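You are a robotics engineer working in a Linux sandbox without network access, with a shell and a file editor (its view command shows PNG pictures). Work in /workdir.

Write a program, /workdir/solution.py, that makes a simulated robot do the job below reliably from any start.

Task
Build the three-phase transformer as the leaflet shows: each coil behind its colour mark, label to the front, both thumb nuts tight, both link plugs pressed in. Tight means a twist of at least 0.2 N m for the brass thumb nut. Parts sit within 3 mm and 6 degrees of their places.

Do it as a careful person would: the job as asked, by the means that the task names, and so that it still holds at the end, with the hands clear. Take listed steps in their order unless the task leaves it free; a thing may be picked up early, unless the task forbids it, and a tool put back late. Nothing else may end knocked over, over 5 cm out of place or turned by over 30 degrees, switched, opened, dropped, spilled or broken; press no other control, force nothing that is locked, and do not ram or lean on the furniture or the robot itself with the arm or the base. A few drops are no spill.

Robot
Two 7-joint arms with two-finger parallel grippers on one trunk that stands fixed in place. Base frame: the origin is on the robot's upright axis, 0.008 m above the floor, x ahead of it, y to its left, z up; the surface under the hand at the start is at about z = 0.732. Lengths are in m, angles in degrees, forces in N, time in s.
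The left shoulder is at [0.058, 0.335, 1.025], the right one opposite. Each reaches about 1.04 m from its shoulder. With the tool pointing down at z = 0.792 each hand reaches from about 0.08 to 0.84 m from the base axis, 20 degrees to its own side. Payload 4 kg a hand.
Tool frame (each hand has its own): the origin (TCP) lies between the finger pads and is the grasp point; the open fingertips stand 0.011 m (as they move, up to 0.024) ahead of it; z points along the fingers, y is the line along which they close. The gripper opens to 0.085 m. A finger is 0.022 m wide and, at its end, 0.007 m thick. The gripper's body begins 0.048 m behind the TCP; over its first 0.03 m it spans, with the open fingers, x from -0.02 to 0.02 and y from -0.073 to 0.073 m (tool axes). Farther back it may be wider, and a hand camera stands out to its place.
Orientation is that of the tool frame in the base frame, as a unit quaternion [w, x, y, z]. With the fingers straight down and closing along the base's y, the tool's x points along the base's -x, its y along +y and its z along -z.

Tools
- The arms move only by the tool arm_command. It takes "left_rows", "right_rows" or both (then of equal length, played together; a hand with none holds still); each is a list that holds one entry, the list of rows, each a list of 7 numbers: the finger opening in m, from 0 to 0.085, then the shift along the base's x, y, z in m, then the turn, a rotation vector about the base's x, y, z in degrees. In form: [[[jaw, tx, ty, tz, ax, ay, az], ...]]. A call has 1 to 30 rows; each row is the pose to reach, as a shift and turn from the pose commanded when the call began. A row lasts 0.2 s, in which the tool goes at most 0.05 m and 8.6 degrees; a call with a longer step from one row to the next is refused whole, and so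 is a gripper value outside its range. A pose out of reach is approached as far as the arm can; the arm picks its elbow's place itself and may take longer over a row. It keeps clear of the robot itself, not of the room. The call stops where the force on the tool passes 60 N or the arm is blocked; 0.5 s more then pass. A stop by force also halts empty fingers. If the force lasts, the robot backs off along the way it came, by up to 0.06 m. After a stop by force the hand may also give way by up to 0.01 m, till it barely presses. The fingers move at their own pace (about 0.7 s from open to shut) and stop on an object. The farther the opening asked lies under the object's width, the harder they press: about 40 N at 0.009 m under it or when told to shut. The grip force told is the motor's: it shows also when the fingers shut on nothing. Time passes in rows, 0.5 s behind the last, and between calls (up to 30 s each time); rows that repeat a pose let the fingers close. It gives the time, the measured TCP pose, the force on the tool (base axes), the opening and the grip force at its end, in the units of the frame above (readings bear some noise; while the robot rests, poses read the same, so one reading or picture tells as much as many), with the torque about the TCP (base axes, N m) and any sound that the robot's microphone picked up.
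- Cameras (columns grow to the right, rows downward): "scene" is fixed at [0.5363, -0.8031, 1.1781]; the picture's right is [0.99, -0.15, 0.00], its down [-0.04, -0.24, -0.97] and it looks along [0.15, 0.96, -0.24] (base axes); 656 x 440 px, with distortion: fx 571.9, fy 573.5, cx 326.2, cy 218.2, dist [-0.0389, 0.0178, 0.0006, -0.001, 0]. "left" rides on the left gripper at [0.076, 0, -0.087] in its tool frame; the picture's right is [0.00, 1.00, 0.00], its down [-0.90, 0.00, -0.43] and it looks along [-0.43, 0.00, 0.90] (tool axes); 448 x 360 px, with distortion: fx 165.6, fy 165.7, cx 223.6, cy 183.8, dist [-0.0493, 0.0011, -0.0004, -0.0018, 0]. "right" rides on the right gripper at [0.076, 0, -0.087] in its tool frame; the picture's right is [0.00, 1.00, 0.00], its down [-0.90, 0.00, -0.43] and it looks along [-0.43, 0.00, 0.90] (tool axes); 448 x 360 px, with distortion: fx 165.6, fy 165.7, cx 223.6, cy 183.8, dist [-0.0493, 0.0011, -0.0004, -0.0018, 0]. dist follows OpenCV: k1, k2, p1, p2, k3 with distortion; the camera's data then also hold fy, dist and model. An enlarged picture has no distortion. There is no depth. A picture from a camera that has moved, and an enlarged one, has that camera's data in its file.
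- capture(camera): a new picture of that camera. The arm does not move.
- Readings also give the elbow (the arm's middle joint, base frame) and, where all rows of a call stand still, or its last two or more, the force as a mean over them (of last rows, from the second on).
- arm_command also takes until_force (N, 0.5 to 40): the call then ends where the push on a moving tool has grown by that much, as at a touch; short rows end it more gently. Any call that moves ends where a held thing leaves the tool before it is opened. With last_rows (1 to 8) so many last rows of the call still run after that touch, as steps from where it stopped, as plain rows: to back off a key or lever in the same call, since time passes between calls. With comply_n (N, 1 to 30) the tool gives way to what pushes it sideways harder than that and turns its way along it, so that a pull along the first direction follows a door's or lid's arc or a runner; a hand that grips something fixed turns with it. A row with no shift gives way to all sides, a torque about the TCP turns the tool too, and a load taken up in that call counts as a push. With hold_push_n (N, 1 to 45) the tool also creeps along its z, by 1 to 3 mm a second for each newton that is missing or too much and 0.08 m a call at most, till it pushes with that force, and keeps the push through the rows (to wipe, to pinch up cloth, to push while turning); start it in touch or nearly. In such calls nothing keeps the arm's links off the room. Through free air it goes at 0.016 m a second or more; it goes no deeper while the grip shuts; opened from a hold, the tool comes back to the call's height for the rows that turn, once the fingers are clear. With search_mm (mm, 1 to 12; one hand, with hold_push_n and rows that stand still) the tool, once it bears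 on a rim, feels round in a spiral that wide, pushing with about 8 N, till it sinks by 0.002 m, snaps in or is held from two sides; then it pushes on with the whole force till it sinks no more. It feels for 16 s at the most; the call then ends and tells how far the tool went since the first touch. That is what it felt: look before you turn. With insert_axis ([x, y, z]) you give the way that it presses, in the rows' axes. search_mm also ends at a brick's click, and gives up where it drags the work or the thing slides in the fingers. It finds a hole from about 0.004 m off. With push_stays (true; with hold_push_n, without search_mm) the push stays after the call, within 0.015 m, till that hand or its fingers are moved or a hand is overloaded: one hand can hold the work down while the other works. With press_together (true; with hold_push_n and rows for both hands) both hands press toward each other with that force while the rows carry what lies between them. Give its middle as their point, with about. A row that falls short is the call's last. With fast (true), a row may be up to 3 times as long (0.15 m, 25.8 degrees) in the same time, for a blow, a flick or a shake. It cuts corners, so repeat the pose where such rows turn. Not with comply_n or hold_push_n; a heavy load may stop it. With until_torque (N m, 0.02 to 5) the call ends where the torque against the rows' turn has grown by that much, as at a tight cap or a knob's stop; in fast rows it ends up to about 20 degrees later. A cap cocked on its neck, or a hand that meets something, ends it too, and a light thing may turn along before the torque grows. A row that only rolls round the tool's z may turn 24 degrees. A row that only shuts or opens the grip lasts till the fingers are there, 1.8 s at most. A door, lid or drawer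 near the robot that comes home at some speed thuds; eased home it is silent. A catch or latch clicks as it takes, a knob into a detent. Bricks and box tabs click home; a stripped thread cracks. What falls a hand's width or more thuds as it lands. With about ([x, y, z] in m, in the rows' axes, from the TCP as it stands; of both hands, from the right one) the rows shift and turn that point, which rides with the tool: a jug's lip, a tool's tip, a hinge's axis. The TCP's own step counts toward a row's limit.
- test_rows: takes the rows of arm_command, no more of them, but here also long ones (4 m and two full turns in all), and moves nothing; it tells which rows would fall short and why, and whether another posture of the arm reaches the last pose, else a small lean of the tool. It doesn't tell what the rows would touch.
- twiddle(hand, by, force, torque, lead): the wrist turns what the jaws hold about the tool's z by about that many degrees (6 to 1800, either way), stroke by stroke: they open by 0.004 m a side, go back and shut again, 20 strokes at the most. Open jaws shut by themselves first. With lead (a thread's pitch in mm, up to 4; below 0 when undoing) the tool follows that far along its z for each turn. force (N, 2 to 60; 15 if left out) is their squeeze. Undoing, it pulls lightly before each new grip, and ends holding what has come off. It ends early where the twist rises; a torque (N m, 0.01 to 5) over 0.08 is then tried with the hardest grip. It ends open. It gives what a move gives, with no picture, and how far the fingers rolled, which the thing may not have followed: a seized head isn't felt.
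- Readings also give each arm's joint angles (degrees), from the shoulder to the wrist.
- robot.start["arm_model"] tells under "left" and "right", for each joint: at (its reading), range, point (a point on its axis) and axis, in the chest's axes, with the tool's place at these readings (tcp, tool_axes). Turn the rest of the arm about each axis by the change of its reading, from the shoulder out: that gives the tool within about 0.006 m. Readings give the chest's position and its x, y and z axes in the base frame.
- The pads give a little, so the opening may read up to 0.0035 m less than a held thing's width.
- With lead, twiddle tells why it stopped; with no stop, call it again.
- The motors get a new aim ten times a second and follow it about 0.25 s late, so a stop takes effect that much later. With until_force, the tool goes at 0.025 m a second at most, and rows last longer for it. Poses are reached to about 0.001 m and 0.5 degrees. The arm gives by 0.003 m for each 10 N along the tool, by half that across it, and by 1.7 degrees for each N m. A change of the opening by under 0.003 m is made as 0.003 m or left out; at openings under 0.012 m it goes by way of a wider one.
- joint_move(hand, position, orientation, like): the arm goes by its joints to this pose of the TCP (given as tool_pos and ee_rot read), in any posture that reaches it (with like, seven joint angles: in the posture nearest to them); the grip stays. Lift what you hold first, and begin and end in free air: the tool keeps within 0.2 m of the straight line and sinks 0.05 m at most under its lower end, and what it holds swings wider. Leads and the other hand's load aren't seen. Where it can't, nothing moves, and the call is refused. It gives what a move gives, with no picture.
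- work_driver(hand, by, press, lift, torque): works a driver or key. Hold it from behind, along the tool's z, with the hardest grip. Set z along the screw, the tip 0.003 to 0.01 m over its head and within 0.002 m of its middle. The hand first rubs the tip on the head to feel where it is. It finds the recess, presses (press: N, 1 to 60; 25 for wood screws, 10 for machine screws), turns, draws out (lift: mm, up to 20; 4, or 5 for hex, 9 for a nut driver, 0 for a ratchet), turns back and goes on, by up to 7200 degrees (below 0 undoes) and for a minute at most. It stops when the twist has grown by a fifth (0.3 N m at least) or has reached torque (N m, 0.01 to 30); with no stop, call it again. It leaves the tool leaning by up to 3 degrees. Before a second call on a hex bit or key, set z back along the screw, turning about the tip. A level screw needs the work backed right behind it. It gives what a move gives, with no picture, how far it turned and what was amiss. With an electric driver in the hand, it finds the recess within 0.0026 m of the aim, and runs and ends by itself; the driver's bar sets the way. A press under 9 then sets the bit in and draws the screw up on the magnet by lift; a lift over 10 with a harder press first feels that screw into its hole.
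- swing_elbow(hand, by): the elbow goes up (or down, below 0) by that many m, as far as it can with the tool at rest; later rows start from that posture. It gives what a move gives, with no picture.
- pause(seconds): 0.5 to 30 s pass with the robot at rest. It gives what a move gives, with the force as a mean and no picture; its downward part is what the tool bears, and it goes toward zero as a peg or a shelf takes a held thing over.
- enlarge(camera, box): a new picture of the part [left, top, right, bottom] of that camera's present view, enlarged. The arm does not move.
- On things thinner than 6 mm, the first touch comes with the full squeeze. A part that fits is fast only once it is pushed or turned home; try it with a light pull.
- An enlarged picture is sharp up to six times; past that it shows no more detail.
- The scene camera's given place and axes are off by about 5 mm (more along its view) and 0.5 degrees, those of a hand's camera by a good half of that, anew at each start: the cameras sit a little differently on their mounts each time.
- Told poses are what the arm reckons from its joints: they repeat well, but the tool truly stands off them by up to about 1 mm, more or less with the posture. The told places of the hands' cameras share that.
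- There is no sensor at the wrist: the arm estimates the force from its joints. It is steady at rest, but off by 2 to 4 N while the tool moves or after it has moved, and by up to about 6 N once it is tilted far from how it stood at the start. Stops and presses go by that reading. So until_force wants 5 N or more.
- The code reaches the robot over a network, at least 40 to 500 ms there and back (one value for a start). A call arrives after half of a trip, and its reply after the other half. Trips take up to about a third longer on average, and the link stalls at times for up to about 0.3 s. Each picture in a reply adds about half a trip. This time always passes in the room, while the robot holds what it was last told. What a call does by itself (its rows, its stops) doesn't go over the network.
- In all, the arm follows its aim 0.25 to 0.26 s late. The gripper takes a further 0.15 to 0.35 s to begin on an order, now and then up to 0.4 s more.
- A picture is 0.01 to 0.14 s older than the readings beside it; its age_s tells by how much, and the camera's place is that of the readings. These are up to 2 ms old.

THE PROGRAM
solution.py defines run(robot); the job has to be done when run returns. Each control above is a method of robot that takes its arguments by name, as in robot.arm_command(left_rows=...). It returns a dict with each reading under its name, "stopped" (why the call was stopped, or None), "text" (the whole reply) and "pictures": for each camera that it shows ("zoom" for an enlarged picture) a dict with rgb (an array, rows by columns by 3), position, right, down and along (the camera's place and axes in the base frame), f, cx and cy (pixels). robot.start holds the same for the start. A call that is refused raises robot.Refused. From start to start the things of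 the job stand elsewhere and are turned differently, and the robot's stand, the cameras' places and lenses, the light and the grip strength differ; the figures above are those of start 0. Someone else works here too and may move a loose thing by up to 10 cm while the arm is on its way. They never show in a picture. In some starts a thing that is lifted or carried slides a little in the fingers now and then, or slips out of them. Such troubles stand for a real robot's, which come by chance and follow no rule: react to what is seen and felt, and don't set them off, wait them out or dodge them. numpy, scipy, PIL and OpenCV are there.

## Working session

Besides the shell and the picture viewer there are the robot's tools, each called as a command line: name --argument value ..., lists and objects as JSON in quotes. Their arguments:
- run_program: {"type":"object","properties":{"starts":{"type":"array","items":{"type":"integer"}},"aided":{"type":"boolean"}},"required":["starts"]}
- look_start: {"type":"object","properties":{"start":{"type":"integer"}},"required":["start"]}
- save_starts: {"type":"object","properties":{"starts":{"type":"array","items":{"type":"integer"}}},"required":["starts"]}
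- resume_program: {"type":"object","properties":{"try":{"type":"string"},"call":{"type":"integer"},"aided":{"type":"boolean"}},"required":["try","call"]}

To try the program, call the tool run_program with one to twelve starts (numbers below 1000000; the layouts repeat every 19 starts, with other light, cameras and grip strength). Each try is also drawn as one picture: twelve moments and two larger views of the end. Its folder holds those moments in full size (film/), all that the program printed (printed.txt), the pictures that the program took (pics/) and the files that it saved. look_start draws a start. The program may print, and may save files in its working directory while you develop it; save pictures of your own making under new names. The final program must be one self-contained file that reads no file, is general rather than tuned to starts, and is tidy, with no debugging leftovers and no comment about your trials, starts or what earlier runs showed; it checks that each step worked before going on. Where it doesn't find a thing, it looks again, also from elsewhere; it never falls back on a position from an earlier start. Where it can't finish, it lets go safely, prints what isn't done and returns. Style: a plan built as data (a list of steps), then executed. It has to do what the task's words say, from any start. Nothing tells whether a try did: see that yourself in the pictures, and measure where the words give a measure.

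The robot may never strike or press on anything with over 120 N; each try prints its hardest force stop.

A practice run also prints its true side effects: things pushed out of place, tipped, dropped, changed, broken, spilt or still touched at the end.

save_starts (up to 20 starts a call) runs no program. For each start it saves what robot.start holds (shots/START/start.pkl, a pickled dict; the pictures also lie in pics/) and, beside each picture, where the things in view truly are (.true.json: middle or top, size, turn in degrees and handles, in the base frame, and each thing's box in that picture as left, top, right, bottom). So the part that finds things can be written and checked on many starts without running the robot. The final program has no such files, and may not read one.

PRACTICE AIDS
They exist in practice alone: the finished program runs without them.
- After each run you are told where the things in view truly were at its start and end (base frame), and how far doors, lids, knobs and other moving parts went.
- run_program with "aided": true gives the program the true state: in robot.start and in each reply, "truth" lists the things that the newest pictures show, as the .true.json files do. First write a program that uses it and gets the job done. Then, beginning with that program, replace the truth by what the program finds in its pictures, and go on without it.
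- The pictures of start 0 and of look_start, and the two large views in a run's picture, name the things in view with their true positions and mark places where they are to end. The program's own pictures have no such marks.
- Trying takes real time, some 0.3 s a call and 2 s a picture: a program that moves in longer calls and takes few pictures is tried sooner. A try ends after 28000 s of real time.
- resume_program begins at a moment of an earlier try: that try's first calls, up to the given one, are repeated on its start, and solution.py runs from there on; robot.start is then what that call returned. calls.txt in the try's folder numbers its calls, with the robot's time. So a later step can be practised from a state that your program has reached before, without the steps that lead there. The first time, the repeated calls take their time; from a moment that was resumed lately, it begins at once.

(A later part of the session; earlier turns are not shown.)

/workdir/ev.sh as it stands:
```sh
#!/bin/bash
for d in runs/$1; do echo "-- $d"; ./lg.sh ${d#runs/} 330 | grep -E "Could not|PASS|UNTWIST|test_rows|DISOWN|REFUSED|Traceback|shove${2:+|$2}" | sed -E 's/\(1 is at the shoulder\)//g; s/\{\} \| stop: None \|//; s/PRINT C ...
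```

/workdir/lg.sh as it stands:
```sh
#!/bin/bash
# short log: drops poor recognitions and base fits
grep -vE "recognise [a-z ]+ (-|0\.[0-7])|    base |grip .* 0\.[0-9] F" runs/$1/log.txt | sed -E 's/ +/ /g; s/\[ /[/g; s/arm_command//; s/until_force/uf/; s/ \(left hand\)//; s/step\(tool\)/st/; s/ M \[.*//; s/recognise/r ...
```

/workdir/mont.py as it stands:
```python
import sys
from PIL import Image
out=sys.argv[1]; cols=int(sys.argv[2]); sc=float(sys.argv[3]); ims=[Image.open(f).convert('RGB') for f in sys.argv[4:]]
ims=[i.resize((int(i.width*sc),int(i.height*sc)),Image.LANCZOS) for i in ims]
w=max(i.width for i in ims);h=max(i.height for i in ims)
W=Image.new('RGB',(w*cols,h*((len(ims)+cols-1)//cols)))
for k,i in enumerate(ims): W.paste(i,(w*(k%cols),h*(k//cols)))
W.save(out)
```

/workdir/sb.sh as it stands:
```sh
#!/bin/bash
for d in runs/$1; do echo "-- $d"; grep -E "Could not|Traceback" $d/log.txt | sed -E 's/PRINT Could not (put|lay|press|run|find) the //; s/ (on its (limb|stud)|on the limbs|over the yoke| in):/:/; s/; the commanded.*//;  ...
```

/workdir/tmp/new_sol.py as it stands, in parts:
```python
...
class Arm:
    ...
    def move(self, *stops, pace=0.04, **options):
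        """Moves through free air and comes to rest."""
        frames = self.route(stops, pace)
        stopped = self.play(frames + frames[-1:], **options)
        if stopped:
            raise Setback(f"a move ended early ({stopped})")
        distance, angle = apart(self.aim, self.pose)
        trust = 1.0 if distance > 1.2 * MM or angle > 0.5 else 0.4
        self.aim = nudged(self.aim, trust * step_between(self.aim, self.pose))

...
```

run_program --starts '[3024,3991,3993,3995,3996,3999,4004,4007,4008]' --aided true

```text
start 3024: the program ran to its end; ended at 1057 s after 410 calls; force stops 0; side effects: none; picture: runs/061_start3024/film.png
truly, at the start (base frame, m): yellow coil middle [0.68, 0.32, 0.764], turned -101.0 degrees; green coil middle [0.639, 0.484, 0.764], turned 3.0 degrees; red coil middle [0.549, 0.434, 0.764], turned -65.0 degrees; iron yoke middle [0.512, 0.597, 0.75], turned -158.0 degrees; clamp bar middle [0.752, 0.317, 0.746], turned -90.0 degrees; brass thumb nut middle [0.685, 0.175, 0.746], turned -46.0 degrees; link plug middle [0.505, 0.029, 0.765], turned -89.0 degrees; brass thumb nut middle [0.7, 0.037, 0.746], turned -115.0 degrees; link plug middle [0.555, 0.03, 0.765], turned -89.0 degrees; green terminal block middle [0.497, -0.084, 0.753], turned -83.0 degrees; orange plug-in relay middle [0.498, -0.15, 0.759], turned -95.0 degrees; orange terminal block middle [0.569, -0.083, 0.753], turned -96.0 degrees; blue plug-in relay middle [0.499, -0.214, 0.759], turned -81.0 degrees; blue plug-in relay middle [0.57, -0.149, 0.759], turned -84.0 degrees; fuse cartridge middle [0.642, -0.084, 0.763], turned -89.0 degrees; fuse cartridge middle [0.647, -0.148, 0.763], turned -89.0 degrees
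truly, at the end (base frame, m): yellow coil middle [0.571, 0.278, 0.802], turned -89.0 degrees; green coil middle [0.573, 0.215, 0.802], turned -90.0 degrees; red coil middle [0.572, 0.153, 0.802], turned -89.0 degrees; iron yoke middle [0.572, 0.215, 0.844], turned 90.0 degrees; clamp bar middle [0.573, 0.215, 0.854], turned -90.0 degrees; brass thumb nut middle [0.571, 0.312, 0.869], turned -160.0 degrees; link plug middle [0.502, 0.187, 0.775], turned 91.0 degrees; brass thumb nut middle [0.573, 0.118, 0.869], turned 44.0 degrees; link plug middle [0.502, 0.241, 0.775], turned -89.0 degrees; green practice plug middle [0.116, 0.673, 0.744], turned 1.0 degrees; blue plug-in relay middle [0.499, -0.214, 0.759], turned -81.0 degrees
[410 p132 t1057] PRINT The transformer is built. | setbacks 1 real 1222

start 3991: the program ran to its end; ended at 1296 s after 400 calls; force stops 0; side effects: none; picture: runs/061_start3991/film.png
truly, at the start (base frame, m): yellow coil middle [0.565, 0.49, 0.77], turned -94.0 degrees; green coil middle [0.657, 0.498, 0.77], turned -124.0 degrees; red coil middle [0.457, 0.417, 0.77], turned -103.0 degrees; iron yoke middle [0.578, 0.648, 0.756], turned 105.0 degrees; clamp bar middle [0.708, 0.245, 0.752], turned -95.0 degrees; brass thumb nut middle [0.618, 0.068, 0.752], turned 151.0 degrees; link plug middle [0.513, 0.058, 0.771], turned -87.0 degrees; brass thumb nut middle [0.715, 0.043, 0.752], turned -89.0 degrees; link plug middle [0.563, 0.061, 0.771], turned -87.0 degrees; transformer base middle [0.552, 0.245, 0.812], turned -87.0 degrees; blue plug-in relay middle [0.516, -0.185, 0.765], turned -79.0 degrees; orange plug-in relay middle [0.588, -0.181, 0.765], turned -97.0 degrees
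truly, at the end (base frame, m): yellow coil middle [0.569, 0.309, 0.808], turned -86.0 degrees; green coil middle [0.573, 0.246, 0.808], turned -87.0 degrees; red coil middle [0.577, 0.185, 0.808], turned -86.0 degrees; iron yoke middle [0.573, 0.246, 0.85], turned -87.0 degrees; clamp bar middle [0.573, 0.246, 0.86], turned -86.0 degrees; brass thumb nut middle [0.567, 0.343, 0.875], turned 47.0 degrees; link plug middle [0.504, 0.215, 0.781], turned 93.0 degrees; brass thumb nut middle [0.578, 0.15, 0.875], turned 115.0 degrees; link plug middle [0.501, 0.269, 0.781], turned -87.0 degrees; transformer base middle [0.552, 0.245, 0.812], turned -87.0 degrees
[400 p131 t1296] PRINT The transformer is built. | setbacks 0 real 1440

start 3993: the program ran to its end; ended at 1570 s after 695 calls; force stops 0; side effects: none; picture: runs/061_start3993/film.png
truly, at the start (base frame, m): yellow coil middle [0.68, 0.32, 0.76], turned -101.0 degrees; green coil middle [0.639, 0.484, 0.76], turned 3.0 degrees; red coil middle [0.549, 0.434, 0.76], turned -65.0 degrees; iron yoke middle [0.512, 0.597, 0.746], turned -158.0 degrees; clamp bar middle [0.752, 0.317, 0.742], turned -90.0 degrees; brass thumb nut middle [0.685, 0.175, 0.742], turned -46.0 degrees; link plug middle [0.505, 0.029, 0.761], turned -89.0 degrees; brass thumb nut middle [0.7, 0.037, 0.742], turned -115.0 degrees; link plug middle [0.555, 0.03, 0.761], turned -89.0 degrees; green terminal block middle [0.497, -0.084, 0.749], turned -83.0 degrees; orange plug-in relay middle [0.498, -0.15, 0.755], turned -95.0 degrees; orange terminal block middle [0.569, -0.083, 0.749], turned -96.0 degrees; blue plug-in relay middle [0.57, -0.149, 0.755], turned -84.0 degrees; blue plug-in relay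 middle [0.499, -0.214, 0.755], turned -81.0 degrees; fuse cartridge middle [0.642, -0.084, 0.759], turned -89.0 degrees; orange plug-in relay middle [0.571, -0.213, 0.755], turned -99.0 degrees
truly, at the end (base frame, m): yellow coil middle [0.571, 0.277, 0.798], turned -89.0 degrees; green coil middle [0.573, 0.215, 0.798], turned -89.0 degrees; red coil middle [0.573, 0.153, 0.798], turned -89.0 degrees; iron yoke middle [0.572, 0.215, 0.84], turned 91.0 degrees; clamp bar middle [0.573, 0.215, 0.85], turned -89.0 degrees; brass thumb nut middle [0.57, 0.312, 0.865], turned -157.0 degrees; link plug middle [0.502, 0.187, 0.771], turned 91.0 degrees; brass thumb nut middle [0.573, 0.118, 0.865], turned 18.0 degrees; link plug middle [0.502, 0.241, 0.771], turned -89.0 degrees; blue plug-in relay middle [0.499, -0.214, 0.755], turned -81.0 degrees
[695 p216 t1570] PRINT The transformer is built. | setbacks 5 real 1620

start 3995: the program ran to its end; ended at 5310 s after 2349 calls; force stops 0; side effects: none; picture: runs/061_start3995/film.png
truly, at the start (base frame, m): yellow coil middle [0.648, 0.367, 0.769], turned -102.0 degrees; green coil middle [0.764, 0.365, 0.769], turned -118.0 degrees; red coil middle [0.421, 0.316, 0.769], turned -52.0 degrees; iron yoke middle [0.788, 0.461, 0.755], turned -152.0 degrees; clamp bar middle [0.712, 0.201, 0.751], turned -92.0 degrees; brass thumb nut middle [0.686, 0.057, 0.751], turned -96.0 degrees; link plug middle [0.529, -0.013, 0.77], turned -92.0 degrees; brass thumb nut middle [0.684, -0.012, 0.751], turned -98.0 degrees; link plug middle [0.606, -0.008, 0.755], turned 54.0 degrees; green terminal block middle [0.515, -0.125, 0.758], turned -86.0 degrees; orange plug-in relay middle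 [0.512, -0.191, 0.764], turned -98.0 degrees; orange terminal block middle [0.587, -0.128, 0.758], turned -99.0 degrees; blue plug-in relay middle [0.584, -0.194, 0.764], turned -87.0 degrees; blue plug-in relay middle [0.51, -0.255, 0.764], turned -84.0 degrees; fuse cartridge middle [0.66, -0.133, 0.768], turned -92.0 degrees; orange plug-in relay middle [0.582, -0.258, 0.764], turned -102.0 degrees
truly, at the end (base frame, m): yellow coil middle [0.609, 0.231, 0.807], turned -92.0 degrees; green coil middle [0.607, 0.17, 0.807], turned -92.0 degrees; red coil middle [0.604, 0.108, 0.807], turned -92.0 degrees; iron yoke middle [0.607, 0.169, 0.849], turned 88.0 degrees; clamp bar middle [0.607, 0.17, 0.859], turned -92.0 degrees; brass thumb nut middle [0.61, 0.266, 0.874], turned -163.0 degrees; link plug middle [0.538, 0.199, 0.78], turned 88.0 degrees; brass thumb nut middle [0.603, 0.073, 0.874], turned 30.0 degrees; link plug middle [0.377, 0.122, 0.75], turned -2.0 degrees; blue plug-in relay middle [0.51, -0.255, 0.764], turned -84.0 degrees; orange plug-in relay middle [0.582, -0.258, 0.764], turned -102.0 degrees; orange plug-in relay middle [0.512, -0.191, 0.764], turned -98.0 degrees
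[2349 p624 t5310] PRINT Not done: press the right link plug in | setbacks 12 real 5378

start 3996: the program ran to its end; ended at 1213 s after 442 calls; force stops 0; side effects: none; picture: runs/061_start3996/film.png
truly, at the start (base frame, m): yellow coil middle [0.608, 0.406, 0.771], turned -88.0 degrees; green coil middle [0.748, 0.409, 0.771], turned -119.0 degrees; red coil middle [0.468, 0.422, 0.771], turned -86.0 degrees; iron yoke middle [0.387, 0.371, 0.757], turned 83.0 degrees; clamp bar middle [0.742, 0.209, 0.752], turned 63.0 degrees; brass thumb nut middle [0.64, 0.067, 0.753], turned -79.0 degrees; link plug middle [0.535, 0.027, 0.771], turned -88.0 degrees; brass thumb nut middle [0.622, -0.029, 0.753], turned -63.0 degrees; link plug middle [0.585, 0.028, 0.771], turned -88.0 degrees; transformer base middle [0.58, 0.213, 0.812], turned -88.0 degrees; blue plug-in relay middle [0.532, -0.217, 0.765], turned -80.0 degrees; orange plug-in relay middle [0.604, -0.215, 0.765], turned -98.0 degrees
truly, at the end (base frame, m): yellow coil middle [0.599, 0.276, 0.809], turned -88.0 degrees; green coil middle [0.599, 0.213, 0.809], turned -89.0 degrees; red coil middle [0.602, 0.151, 0.809], turned -88.0 degrees; iron yoke middle [0.6, 0.213, 0.851], turned -88.0 degrees; clamp bar middle [0.601, 0.213, 0.86], turned -89.0 degrees; brass thumb nut middle [0.597, 0.311, 0.876], turned 176.0 degrees; link plug middle [0.531, 0.184, 0.781], turned 92.0 degrees; brass thumb nut middle [0.603, 0.117, 0.876], turned 172.0 degrees; link plug middle [0.529, 0.239, 0.781], turned -88.0 degrees; green practice plug middle [0.137, 0.665, 0.751], turned 2.0 degrees; blue plug-in relay middle [0.532, -0.217, 0.765], turned -80.0 degrees
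[442 p142 t1213] PRINT The transformer is built. | setbacks 1 real 1359

start 3999: the program ran to its end; ended at 1537 s after 509 calls; force stops 0; side effects: none; picture: runs/061_start3999/film.png
truly, at the start (base frame, m): yellow coil middle [0.594, 0.419, 0.762], turned -78.0 degrees; green coil middle [0.722, 0.356, 0.762], turned -85.0 degrees; red coil middle [0.465, 0.379, 0.762], turned 40.0 degrees; iron yoke middle [0.699, 0.5, 0.748], turned 13.0 degrees; clamp bar middle [0.693, 0.144, 0.744], turned -91.0 degrees; brass thumb nut middle [0.64, -0.001, 0.744], turned -99.0 degrees; link plug middle [0.523, 0.016, 0.763], turned -89.0 degrees; brass thumb nut middle [0.746, 0.027, 0.744], turned -107.0 degrees; link plug middle [0.573, 0.017, 0.763], turned -89.0 degrees; green terminal block middle [0.515, -0.097, 0.751], turned -83.0 degrees; orange plug-in relay middle [0.516, -0.163, 0.757], turned -95.0 degrees; transformer base middle [0.57, 0.202, 0.804], turned -89.0 degrees; orange terminal block middle [0.587, -0.096, 0.751], turned -96.0 degrees; blue plug-in relay middle [0.517, -0.227, 0.757], turned -81.0 degrees; blue plug-in relay middle [0.588, -0.162, 0.757], turned -84.0 degrees; fuse cartridge middle [0.66, -0.097, 0.761], turned -89.0 degrees
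truly, at the end (base frame, m): yellow coil middle [0.588, 0.264, 0.8], turned -88.0 degrees; green coil middle [0.589, 0.203, 0.8], turned -89.0 degrees; red coil middle [0.591, 0.14, 0.8], turned -89.0 degrees; iron yoke middle [0.59, 0.202, 0.842], turned -89.0 degrees; clamp bar middle [0.59, 0.202, 0.852], turned -88.0 degrees; brass thumb nut middle [0.586, 0.3, 0.867], turned 175.0 degrees; link plug middle [0.523, 0.016, 0.763], turned -89.0 degrees; brass thumb nut middle [0.592, 0.106, 0.867], turned -33.0 degrees; link plug middle [0.573, 0.017, 0.763], turned -89.0 degrees; green practice plug middle [0.135, 0.66, 0.742], turned 1.0 degrees; blue plug-in relay middle [0.517, -0.227, 0.757], turned -81.0 degrees
[508 p150 t1537] PRINT Not done: tighten the left thumb nut; make sure that the right thumb nut is still tight; make sure that the left thumb nut is still tight; find the plugs' holder; press the left link plug in; press the right link plug in | setbacks 12 real 1791

start 4004: the program ran to its end; ended at 4918 s after 2072 calls; force stops 0; side effects: none; picture: runs/061_start4004/film.png
truly, at the start (base frame, m): yellow coil middle [0.614, 0.623, 0.766], turned -75.0 degrees; green coil middle [0.687, 0.645, 0.766], turned -158.0 degrees; red coil middle [0.49, 0.573, 0.766], turned 12.0 degrees; iron yoke middle [0.613, 0.795, 0.752], turned -31.0 degrees; clamp bar middle [0.776, 0.5, 0.748], turned 110.0 degrees; brass thumb nut middle [0.752, 0.343, 0.748], turned -132.0 degrees; link plug middle [0.625, 0.217, 0.755], turned 69.0 degrees; brass thumb nut middle [0.767, 0.232, 0.748], turned -71.0 degrees; link plug middle [0.658, 0.24, 0.767], turned -80.0 degrees; orange plug-in relay middle [0.628, 0.054, 0.761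], turned -86.0 degrees; transformer base middle [0.627, 0.423, 0.808], turned -80.0 degrees; green terminal block middle [0.617, 0.119, 0.755], turned -74.0 degrees; blue plug-in relay middle [0.639, -0.009, 0.761], turned -72.0 degrees; blue plug-in relay middle [0.699, 0.066, 0.761], turned -75.0 degrees; orange terminal block middle [0.688, 0.131, 0.755], turned -87.0 degrees
truly, at the end (base frame, m): yellow coil middle [0.636, 0.487, 0.804], turned -80.0 degrees; green coil middle [0.647, 0.426, 0.804], turned -80.0 degrees; red coil middle [0.657, 0.364, 0.804], turned -80.0 degrees; iron yoke middle [0.647, 0.426, 0.846], turned -81.0 degrees; clamp bar middle [0.647, 0.426, 0.856], turned 99.0 degrees; brass thumb nut middle [0.631, 0.522, 0.871], turned -6.0 degrees; link plug middle [0.438, 0.297, 0.747], turned 9.0 degrees; brass thumb nut middle [0.663, 0.33, 0.871], turned 38.0 degrees; link plug middle [0.573, 0.441, 0.777], turned -80.0 degrees; transformer base middle [0.627, 0.423, 0.808], turned -80.0 degrees
[2072 p556 t4918] PRINT Not done: press the right link plug in | setbacks 12 real 4717

start 4007: the program ran to its end; ended at 1930 s after 768 calls; force stops 0; side effects: none; picture: runs/061_start4007/film.png
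truly, at the start (base frame, m): yellow coil middle [0.749, 0.332, 0.759], turned 164.0 degrees; green coil middle [0.86, 0.212, 0.759], turned -60.0 degrees; red coil middle [0.601, 0.32, 0.759], turned -144.0 degrees; iron yoke middle [0.731, 0.442, 0.745], turned 0.0 degrees; clamp bar middle [0.835, 0.021, 0.74], turned -99.0 degrees; brass thumb nut middle [0.723, -0.044, 0.741], turned -105.0 degrees; link plug middle [0.602, -0.045, 0.759], turned -101.0 degrees; brass thumb nut middle [0.746, -0.122, 0.741], turned -74.0 degrees; link plug middle [0.651, -0.055, 0.759], turned -101.0 degrees; green terminal block middle [0.572, -0.155, 0.748], turned -95.0 degrees; orange plug-in relay middle [0.559, -0.22, 0.753], turned -107.0 degrees; transformer base middle [0.685, 0.127, 0.8], turned -101.0 degrees; orange terminal block middle [0.642, -0.168, 0.748], turned -108.0 degrees; blue plug-in relay middle [0.548, -0.282, 0.753], turned -93.0 degrees; blue plug-in relay middle [0.63, -0.233, 0.753], turned -96.0 degrees; orange plug-in relay middle [0.618, -0.296, 0.753], turned -111.0 degrees
truly, at the end (base frame, m): yellow coil middle [0.717, 0.185, 0.797], turned -100.0 degrees; green coil middle [0.705, 0.124, 0.797], turned -101.0 degrees; red coil middle [0.694, 0.063, 0.797], turned -100.0 degrees; iron yoke middle [0.706, 0.123, 0.839], turned -101.0 degrees; clamp bar middle [0.706, 0.123, 0.848], turned 79.0 degrees; brass thumb nut middle [0.723, 0.219, 0.864], turned -173.0 degrees; link plug middle [0.631, 0.11, 0.77], turned 79.0 degrees; brass thumb nut middle [0.687, 0.028, 0.864], turned 122.0 degrees; link plug middle [0.641, 0.163, 0.77], turned -101.0 degrees; green practice plug middle [0.349, 0.663, 0.739], turned -11.0 degrees;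 blue plug-in relay middle [0.548, -0.282, 0.753], turned -93.0 degrees; orange plug-in relay middle [0.618, -0.296, 0.753], turned -111.0 degrees
[768 p192 t1930] PRINT The transformer is built. | setbacks 4 real 1990

start 4008: the program ran to its end; ended at 4855 s after 2171 calls; force stops 0; side effects: none; picture: runs/061_start4008/film.png
truly, at the start (base frame, m): yellow coil middle [0.561, 0.427, 0.759], turned -95.0 degrees; green coil middle [0.742, 0.39, 0.759], turned -74.0 degrees; red coil middle [0.407, 0.281, 0.759], turned -84.0 degrees; iron yoke middle [0.682, 0.266, 0.745], turned 95.0 degrees; clamp bar middle [0.754, 0.228, 0.74], turned -79.0 degrees; brass thumb nut middle [0.625, 0.012, 0.741], turned -82.0 degrees; link plug middle [0.501, 0.028, 0.742], turned -87.0 degrees; brass thumb nut middle [0.697, 0.03, 0.741], turned -104.0 degrees; link plug middle [0.575, 0.038, 0.759], turned -85.0 degrees; green terminal block middle [0.525, -0.079, 0.748], turned -79.0 degrees; orange plug-in relay middle [0.53, -0.145, 0.753], turned -91.0 degrees; orange terminal block middle [0.596, -0.073, 0.748], turned -92.0 degrees; blue plug-in relay middle [0.602, -0.139, 0.753], turned -80.0 degrees; blue plug-in relay middle [0.536, -0.209, 0.753], turned -77.0 degrees; orange plug-in relay middle [0.607, -0.203, 0.753], turned -95.0 degrees; fuse cartridge middle [0.669, -0.069, 0.758], turned -85.0 degrees
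truly, at the end (base frame, m): yellow coil middle [0.574, 0.286, 0.797], turned -85.0 degrees; green coil middle [0.579, 0.224, 0.797], turned -86.0 degrees; red coil middle [0.585, 0.162, 0.797], turned -85.0 degrees; iron yoke middle [0.58, 0.224, 0.839], turned 95.0 degrees; clamp bar middle [0.58, 0.224, 0.848], turned -85.0 degrees; brass thumb nut middle [0.588, 0.127, 0.863], turned 116.0 degrees; link plug middle [0.372, 0.072, 0.739], turned -175.0 degrees; brass thumb nut middle [0.571, 0.321, 0.864], turned 170.0 degrees; link plug middle [0.507, 0.245, 0.769], turned -85.0 degrees; blue plug-in relay middle [0.536, -0.209, 0.753], turned -77.0 degrees
[2171 p586 t4855] PRINT Not done: press the right link plug in | setbacks 13 real 5020
```

```bash
cd /workdir; for s in 3995 4004 4008; do echo "-- $s"; sed -n '/===== press the right/,$p' runs/061_start$s/log.txt | grep -E "\] leg|Could not" | head -5 | sed -E 's/ +/ /g' | cut -c1-190; done; echo; for s in 3024 3993 3996 4007; do echo "-- $s"; grep -E "Could not|\] leg.*w 0.033|NONE|shove" runs/061_start$s/log.txt | sed -E 's/ +/ /g; s/a move ended early//; s/; the commanded.*//' | cut -c1-170; done; echo; grep -h -A14 "===== press the right" runs/05[45]*/log.txt | grep "leg left via" | sed -E 's/ +/ /g' | cut -c1-190
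```

```text
-- 3995
[375 p124 t1060] leg left via [377.4 139.9 751.9] tilt 90 tips [-0. 0.7 28. ] w 0.031 | pick lean 9 roll -4 tipped 180 | put lean 8 roll -57 7.6s
[402 p131 t1122] leg left via [377.4 139.9 751.9] tilt 90 tips [ 0. -4. 23.] w 0.031 | pick lean 0 roll -58 tipped 0 | put lean 0 roll -58 7.4s
[429 p138 t1180] leg left via [377.4 139.9 751.9] tilt 90 tips [ 0. -4. 23.] w 0.031 | pick lean 0 roll -58 tipped 0 | put lean 0 roll -58 6.8s
[456 p145 t1234] leg left via [377.4 139.9 751.9] tilt 90 tips [ 0. -4. 23.] w 0.031 | pick lean 0 roll -58 tipped 0 | put lean 0 roll -58 6.8s
[483 p152 t1290] leg left via [377.4 139.9 751.9] tilt 90 tips [ 0. -4. 23.] w 0.031 | pick lean 0 roll -58 tipped 0 | put lean 0 roll -58 7.0s
-- 4004
[371 p123 t1106] leg left via [434.5 313.9 749.3] tilt 90 tips [ 0. -4. 18.] w 0.031 | pick lean 0 roll -9 tipped 180 | put lean 0 roll -74 3.8s
[398 p130 t1168] leg left via [434.5 313.9 749.3] tilt 90 tips [ 0. -4. 23.] w 0.031 | pick lean 0 roll -74 tipped 180 | put lean 0 roll -74 4.2s
[425 p137 t1228] leg left via [434.5 313.9 749.3] tilt 90 tips [ 0. -4. 23.] w 0.031 | pick lean 0 roll -74 tipped 0 | put lean 0 roll -74 3.7s
[452 p144 t1286] leg left via [434.5 313.9 749.3] tilt 90 tips [ 0. -4. 23.] w 0.031 | pick lean 0 roll -74 tipped 180 | put lean 0 roll -74 3.7s
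[479 p151 t1345] leg left via [434.5 313.9 749.3] tilt 90 tips [ 0. -4. 23.] w 0.031 | pick lean 0 roll -74 tipped 180 | put lean 0 roll -74 3.7s
-- 4008
[381 p128 t1113] leg left via [363.1 85.8 741.3] tilt 90 tips [ 0. -3.3 28.5] w 0.031 | pick lean 2 roll 39 tipped 180 | put lean 8 roll -48 7.7s
[408 p135 t1172] leg left via [363.1 85.8 741.3] tilt 90 tips [ 0. -4. 23.] w 0.031 | pick lean 0 roll -48 tipped 180 | put lean 0 roll -48 7.3s
[435 p142 t1226] leg left via [363.1 85.8 741.3] tilt 90 tips [ 0. -6. 23.] w 0.031 | pick lean 0 roll -48 tipped 0 | put lean 0 roll -48 6.6s
[462 p149 t1279] leg left via [363.1 85.8 741.3] tilt 90 tips [ 0. -4. 23.] w 0.031 | pick lean 0 roll -48 tipped 0 | put lean 0 roll -48 7.2s
[489 p156 t1334] leg left via [363.1 85.8 741.3] tilt 90 tips [ 0. -6. 23.] w 0.031 | pick lean 0 roll -48 tipped 180 | put lean 0 roll -48 7.7s

-- 3024
[74 p25 t109] PRINT Could not put the green coil on its limb: the green coil isn't seen under the fingers
[173 p60 t257] leg left last tips [ 0. -0. 5.4] w 0.033 | pick lean 8 roll -88 tipped 8 | put lean 0 roll -76 2.1s
-- 3993
[47 p15 t72] PRINT Could not put the yellow coil on its limb: the yellow coil isn't seen under the fingers
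[126 p40 t211] PRINT Could not put the red coil on its limb:  (stopped in row 7 (left hand): the held thing left the tool
[201 p64 t309] PRINT Could not put the red coil on its limb: no loose red coil is in sight
[287 p92 t444] PRINT Could not put the red coil on its limb: no loose red coil is in sight
[427 p136 t703] leg left last tips [ 0. -0. 5.4] w 0.033 | pick lean 8 roll -88 tipped 8 | put lean 0 roll -76 1.9s
[461 p147 t771] PRINT Could not put the left thumb nut on its stud:  (stopped in row 6 (left hand): the held thing left the tool
-- 3996
[80 p27 t125] PRINT Could not put the green coil on its limb: the green coil isn't seen under the fingers
[200 p67 t344] leg left last tips [ 0. -0. 3.2] w 0.033 | pick lean 0 roll 73 tipped 0 | put lean 0 roll -75 2.4s
-- 4007
[47 p15 t64] PRINT Could not put the yellow coil on its limb: the yellow coil isn't seen under the fingers
[173 p60 t266] leg NONE 0.005
[173 p60 t266] leg NONE 0.0025
[173 p60 t266] leg NONE 0.005
[173 p60 t266] leg NONE 0.0025
[173 p60 t266] shove [868.1 15.1 759.5] [829.4 25.5 759.5] part [835.8 22.4 739.8] 1.3s
[186 p62 t299] leg NONE 0.005
[186 p62 t299] leg NONE 0.0025
[186 p62 t299] leg NONE 0.005
[186 p62 t299] leg NONE 0.0025
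[186 p62 t299] shove [797.2 -91.6 762.9] [797.2 -51.6 762.9] part [805.8 29.4 739.8] 1.3s
[201 p64 t334] leg NONE 0.005
[201 p64 t334] leg NONE 0.0025
[201 p64 t334] leg NONE 0.005
[201 p64 t334] leg NONE 0.0025
[201 p64 t334] shove [835. 189.9 759.1] [824.6 151.3 759.1] part [808. 69.8 739.8] 1.3s
[214 p66 t365] leg NONE 0.005
[214 p66 t365] leg NONE 0.0025
[214 p66 t365] leg NONE 0.005
[214 p66 t365] leg NONE 0.0025
[214 p66 t365] shove [762.2 -77.2 766.2] [772.5 -38.5 766.2] part [799.4 33.7 739.5] 1.5s
[229 p68 t402] leg NONE 0.005
[229 p68 t402] leg NONE 0.0025
[229 p68 t402] leg NONE 0.005
[229 p68 t402] leg NONE 0.0025
[229 p68 t402] shove [799.6 -52.6 760.7] [799.6 -12.6 760.7] part [806.9 67.3 739.6] 1.4s
[243 p70 t435] leg NONE 0.005
[243 p70 t435] leg NONE 0.0025
[243 p70 t435] leg NONE 0.005
[243 p70 t435] leg NONE 0.0025
[243 p70 t435] shove [800. -27.7 761. ] [800. 12.3 761. ] part [806.8 91.6 739.7] 1.2s
[250 p70 t458] PRINT Could not put the clamp bar over the yoke: the clamp bar doesn't come to sit in its place
[258 p72 t469] leg NONE 0.005
[258 p72 t469] leg NONE 0.0025
[258 p72 t469] leg NONE 0.005
[258 p72 t469] leg NONE 0.0025
[258 p72 t469] shove [801.3 217.8 759.3] [801.3 177.8 759.3] part [803.8 93.9 739.6] 1.2s
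[271 p74 t497] leg NONE 0.005
[271 p74 t497] leg NONE 0.0025
[271 p74 t497] leg NONE 0.005
[271 p74 t497] leg NONE 0.0025
[271 p74 t497] shove [801. 211.4 767.8] [801. 171.4 767.8] part [803.5 94. 740. ] 1.2s
[284 p76 t524] leg NONE 0.005
[284 p76 t524] leg NONE 0.0025
[284 p76 t524] leg NONE 0.005
[284 p76 t524] leg NONE 0.0025
[284 p76 t524] shove [824.4 -9.9 763.3] [817.9 14.3 763.3] part [803.9 93.8 739.9] 1.1s
[298 p78 t555] leg NONE 0.005
[298 p78 t555] leg NONE 0.0025
[298 p78 t555] leg NONE 0.005
[298 p78 t555] leg NONE 0.0025
[298 p78 t555] shove [847.9 44.6 760.5] [837.3 55.2 760.5] part [804.1 93.8 739.7] 1.3s
[312 p80 t585] leg NONE 0.005
[312 p80 t585] leg NONE 0.0025
[312 p80 t585] leg NONE 0.005
[312 p80 t585] leg NONE 0.0025
[312 p80 t585] shove [798.8 -22. 761.1] [798.8 18. 761.1] part [804.3 93.9 739.8] 1.2s
[325 p82 t617] leg NONE 0.005
[325 p82 t617] leg NONE 0.0025
[325 p82 t617] leg NONE 0.005
[325 p82 t617] leg NONE 0.0025
[325 p82 t617] shove [831.2 217.2 761.8] [820.8 178.6 761.8] part [802.7 94.6 739.6] 1.1s
[332 p82 t638] PRINT Could not put the clamp bar over the yoke: the clamp bar doesn't come to sit in its place
[340 p84 t647] leg NONE 0.005
[340 p84 t647] leg NONE 0.0025
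[340 p84 t647] leg NONE 0.005
[340 p84 t647] leg NONE 0.0025
[340 p84 t647] shove [757.9 -55.6 764.3] [768.3 -17. 764.3] part [795.2 61.4 739.9] 1.2s
[353 p86 t679] leg NONE 0.005
[353 p86 t679] leg NONE 0.0025
[353 p86 t679] leg NONE 0.005
[353 p86 t679] leg NONE 0.0025
[353 p86 t679] shove [882.9 184.6 763.2] [872.3 174. 763.2] part [804.7 95.8 739.8] 1.0s
[367 p88 t709] leg NONE 0.005
[367 p88 t709] leg NONE 0.0025
[367 p88 t709] leg NONE 0.005
[367 p88 t709] leg NONE 0.0025
[367 p88 t709] shove [828.2 209.3 767.5] [817.8 170.7 767.5] part [801.4 93.2 740. ] 1.0s
[380 p90 t736] leg NONE 0.005
[380 p90 t736] leg NONE 0.0025
[380 p90 t736] leg NONE 0.005
[380 p90 t736] leg NONE 0.0025
[380 p90 t736] shove [819.3 181.5 761.7] [808.9 142.8 761.7] part [790.9 59.3 739.6] 1.2s
[393 p92 t763] leg NONE 0.005
[393 p92 t763] leg NONE 0.0025
[393 p92 t763] leg NONE 0.005
[393 p92 t763] leg NONE 0.0025
[393 p92 t763] shove [819.8 173.2 767.5] [809.4 134.6 767.5] part [793.3 57.9 740. ] 1.3s
[406 p94 t789] leg NONE 0.005
[406 p94 t789] leg NONE 0.0025
[406 p94 t789] leg NONE 0.005
[406 p94 t789] leg NONE 0.0025
[406 p94 t789] shove [850.5 166.5 761.6] [830.5 131.8 761.6] part [795.2 57.9 740. ] 1.1s
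[413 p94 t812] PRINT Could not put the clamp bar over the yoke: the clamp bar doesn't come to sit in its place
[421 p96 t823] leg NONE 0.005
[421 p96 t823] leg NONE 0.0025
[421 p96 t823] leg NONE 0.005
[421 p96 t823] leg NONE 0.0025
[421 p96 t823] shove [805.2 146.1 761.8] [794.9 107.5 761.8] part [776.1 24.5 739.5] 1.0s
[434 p98 t849] leg NONE 0.005
[434 p98 t849] leg NONE 0.0025
[434 p98 t849] leg NONE 0.005
[434 p98 t849] leg NONE 0.0025
[434 p98 t849] shove [741.6 -87.4 767.2] [745.5 -72.9 767.2] part [777.2 23.6 740.1] 1.1s
[448 p100 t880] leg NONE 0.005
[448 p100 t880] leg NONE 0.0025
[448 p100 t880] leg NONE 0.005
[448 p100 t880] leg NONE 0.0025
[448 p100 t880] shove [833.7 132. 760.9] [813.7 97.3 760.9] part [777.5 23.3 739.3] 1.2s
[461 p102 t912] leg right via [479.2 165.9 735.2] tilt 0 tips [-23.3 0. 5.7] w 0.033 | pick lean 15 roll 34 tipped 0 | put lean 15 roll -32 4.0s
[510 p113 t1007] leg left last tips [ 0. -0. 3.2] w 0.033 | pick lean 0 roll 42 tipped 0 | put lean 0 roll -82 0.7s

[368 p123 t1122] leg left via [434.3 313.2 755.9] tilt 90 tips [ 0. -2.6 18.3] w 0.031 | pick lean 8 roll -9 tipped 180 | put lean 8 roll -75 5.4s
[409 p134 t1128] leg left via [508.2 286.5 740. ] tilt 90 tips [ 0. -4. 28.] w 0.031 | pick lean 0 roll 36 tipped 180 | put lean 0 roll -68 4.9s
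```

```bash
cd /workdir && ./lg.sh 061_start3999 200 | sed -n '/===== tighten the right/,$p' | head -42
```

```text
[266 p93 t744] ===== tighten the right nut
[269 p94 t749] fol nut 1.64 col 0.86 st [-0.2 -0.1 0.3 -0.4 0.5 0. ] err [0.1 0.1 0. ] dyaw -89 tilt 1/0
[269 p94 t749] sits True [-0.1 0. -5.2 -0.2 -0.5 89.1]
[270 p94 t752] nut gap 0.8
[271 p95 t752] fol nut 1.78 col 0.94 st [0.1 0. -0.5 -0.2 0.6 0. ] err [0.2 -0. 0.5] dyaw -89 tilt 1/0
[271 p95 t752] sits True [-0. 0.1 -4.7 0.1 -0.6 89.1]
[272 p95 t754] nut gap 1.3
[273 p95 t798] twiddle {'hand': 'left', 'by': 720, 'lead': 1.0, 'torque': 0.4} | stop: the twist at the wrist rose to the torque asked for | {'fingers rolled': 460.0, 'strokes': 5} [591.9 105.1 888.7]
[273 p95 t798] TEXT ['fingers rolled: 460.0', 'strokes: 5', 'stopped: the twist at the wrist rose to the torque asked for']
[274 p96 t798] fol nut 1.78 col 0.95 st [0.2 0.1 -0. 0.2 0.9 -4.7] err [0.2 -0.2 0.3] dyaw 39 tilt 1/0
[274 p96 t798] sits True [0.3 0.1 -6. -0.5 -0.8 93.9]
[275 p96 t801] nut gap 0.0
[277 p96 t804] ===== tighten the left nut
[280 p97 t809] fol nut 1.65 col 0.86 st [-0.5 -0.3 -0.2 0.1 0.2 2.4] err [0.1 0.4 -0.2] dyaw -78 tilt 0/0
[280 p97 t809] sits True [-0.5 -0.1 -5. 0.3 0. 86.7]
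[281 p97 t812] nut gap 1.0
[282 p98 t812] fol nut 1.69 col 0.86 st [0.2 0.3 -0.4 0. 0.5 0. ] err [0.3 0.1 0.1] dyaw -76 tilt 0/0
[282 p98 t812] sits True [-0.2 0.2 -4.7 0.4 -0.2 89.1]
[283 p98 t814] nut gap 1.3
[284 p98 t871] twiddle {'hand': 'left', 'by': 720, 'lead': 1.0, 'torque': 0.4} | stop: the grip shut on nothing | {'fingers rolled': 440.0, 'strokes': 5} [589. 324. 881.6] F [-0.8, 1.6, -1.6]
[284 p98 t871] TEXT ['fingers rolled: 440.0', 'strokes: 5', 'stopped: the grip shut on nothing']
[285 p99 t871] fol nut 0.00 col 0.00 st [0. 0. 0. 0. 0. 0.] err [0.4 0.1 -0.1] dyaw -175 tilt 0/0
[285 p99 t871] PRINT Could not tighten the left nut: the thumb nut isn't upright on its stud
[293 p101 t882] rec nut 1.42 col 0.74 err [0.6 -0.4 -1.2] dyaw -79 tilt 0/0
[293 p101 t882] rec nut 0.82 col 0.34 err [-24. -33.9 -37. ] dyaw -115 tilt 0/0
[293 p101 t882] sits False [0.3 0.3 -7. -0.2 -0.1 -174.9]
[293 p101 t882] leg left last tips [-0. -0. 4.5] w 0.026000000000000002 | pick lean 0 roll 10 tipped 0 | put lean 0 roll -115 2.3s
[295 p101 t909] REFUSED joint_move it found no way there; nothing moved
[296 p101 t913] UNTWIST left [-54.7 33.8 -74.8 85.9 32.5 85.3 -30.4]
[299 p102 t916] fol nut 1.46 col 0.69 st [-0.2 -0.4 -0.5 -0.1 0.1 0. ] err [0.3 -0.1 -0.7] dyaw -79 tilt 0/0
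[302 p102 t925] grip 14.0 -> 25.6 36.4 F [-0.1 1.8 0.6]
[303 p102 t927]  {} | stop: row 6: the held thing left the tool | [589.8 298.8 926.5] F [0.4, 0.7, -2.9]
[303 p102 t927] PRINT Could not tighten the left nut: a move ended early (stopped in row 6: the held thing left the tool; the commanded pose is now the measured one)
[311 p104 t936] rec nut 1.49 col 0.75 err [0.1 0.2 0.2] dyaw 5 tilt 0/0
[311 p104 t936] rec nut 1.02 col 0.50 err [-32.7 -42.4 -106.3] dyaw 169 tilt 180/0
[311 p104 t936] rec nut 1.36 col 0.65 err [-66.8 -17.2 -101.7] dyaw 99 tilt 77/0
[311 p104 t936] sits False [-0.3 -0.1 -5.6 -0.1 0. -90.9]
[311 p104 t936] leg left last tips [-0. -0. 4.5] w 0.026000000000000002 | pick lean 0 roll 4 tipped 90 | put lean 0 roll 125 2.9s
[314 p104 t971] joint_move {'hand': 'left', 'position': [0.543955798975982, 0.4199876070567959, 1.0749], 'orientation': [np.float64(-0.033353058785002554), np.float64(0.9203638919632243), np.float64(0
[315 p104 t973] UNTWIST left [-21.8 16.9 -15. 87.1 4.5 76.6 -3.6]
[318 p105 t977] fol nut 1.50 col 0.70 st [-0.1 0.3 0.5 -0. 0.4 0. ] err [-0. -0.1 -0.3] dyaw 95 tilt 0/0
[321 p105 t986] grip 14.0 -> 26.0 36.8 F [-1.4 1.3 1.7]
```

```bash
cd /workdir && awk '$1>=268 && $1<=297' runs/061_start3999/joints.txt | grep -v test_rows | cut -c1-130 | sed -n '1p;3,14p'; grep -E "^\[284 " runs/061_start3999/log.txt | head -1 | cut -c180-330; echo; grep -c "shut on nothing" runs/0[3-6]*/log.txt | grep -v ":0"; grep -h twiddle runs/05[3-8]*/log.txt runs/06*/log.txt | sed -E "s/.*('torque')?.*stop: ([^|]*)\|.*/\2/" | sort | uniq -c; P=runs/061_start3999/pics; ls $P/*zoom.png | sort -t/ -k4 -n | sed -n '97,101p' | xargs python3 mont.py tmp/m.png 5 0.6
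```

```text
268 arm_command left [20.9, 43.0, -3.8, 68.7, 2.7, 68.6, -1.5] [0.5918, 0.1048, 0.9085]
272 arm_command left [20.9, 44.1, -3.8, 70.2, 2.8, 65.9, -1.5] [0.5925, 0.1043, 0.889]
273 twiddle left [14.1, 45.1, -17.6, 70.5, 14.0, 66.1, 51.4] [0.5919, 0.1051, 0.8887]
275 arm_command left [13.8, 45.5, -17.9, 70.0, 13.6, 66.6, 51.8] [0.5919, 0.1045, 0.8876]
276 arm_command left [13.8, 45.6, -17.9, 70.0, 13.6, 66.6, 51.8] [0.5918, 0.1045, 0.8875]
277 arm_command left [13.8, 42.5, -18.5, 64.2, 12.6, 75.2, 52.8] [0.5923, 0.1048, 0.9476]
279 arm_command left [3.8, 36.8, 1.1, 80.6, -0.7, 62.6, 1.1] [0.5903, 0.2995, 0.9073]
281 arm_command left [3.8, 38.0, 1.1, 82.5, -0.8, 59.6, 1.1] [0.5887, 0.2995, 0.8875]
283 arm_command left [3.8, 38.1, 1.1, 82.2, -0.8, 59.7, 1.1] [0.59, 0.2993, 0.8878]
284 twiddle left [-23.0, 46.1, -44.6, 82.5, 35.0, 65.3, -97.3] [0.589, 0.324, 0.8816]
286 arm_command left [-23.1, 46.0, -44.6, 82.4, 35.0, 65.4, -97.2] [0.5893, 0.3248, 0.8836]
287 arm_command left [-23.0, 42.0, -45.6, 77.2, 31.1, 73.0, -93.8] [0.5894, 0.3239, 0.9419]
289 arm_command left [-28.4, 37.7, -70.7, 81.1, 35.2, 85.7, -37.0] [0.5099, 0.2493, 1.031]
-0.8, 1.6, -1.6] M [-0.21, -0.04, -0.09] w 0.0 28.9

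runs/061_start3999/log.txt:2
    163 None 
      1 it turns too hard, or the strokes slip, at about 0.32 N m 
      1 the grip shut on nothing 
    101 the twist at the wrist rose to the torque asked for 
```

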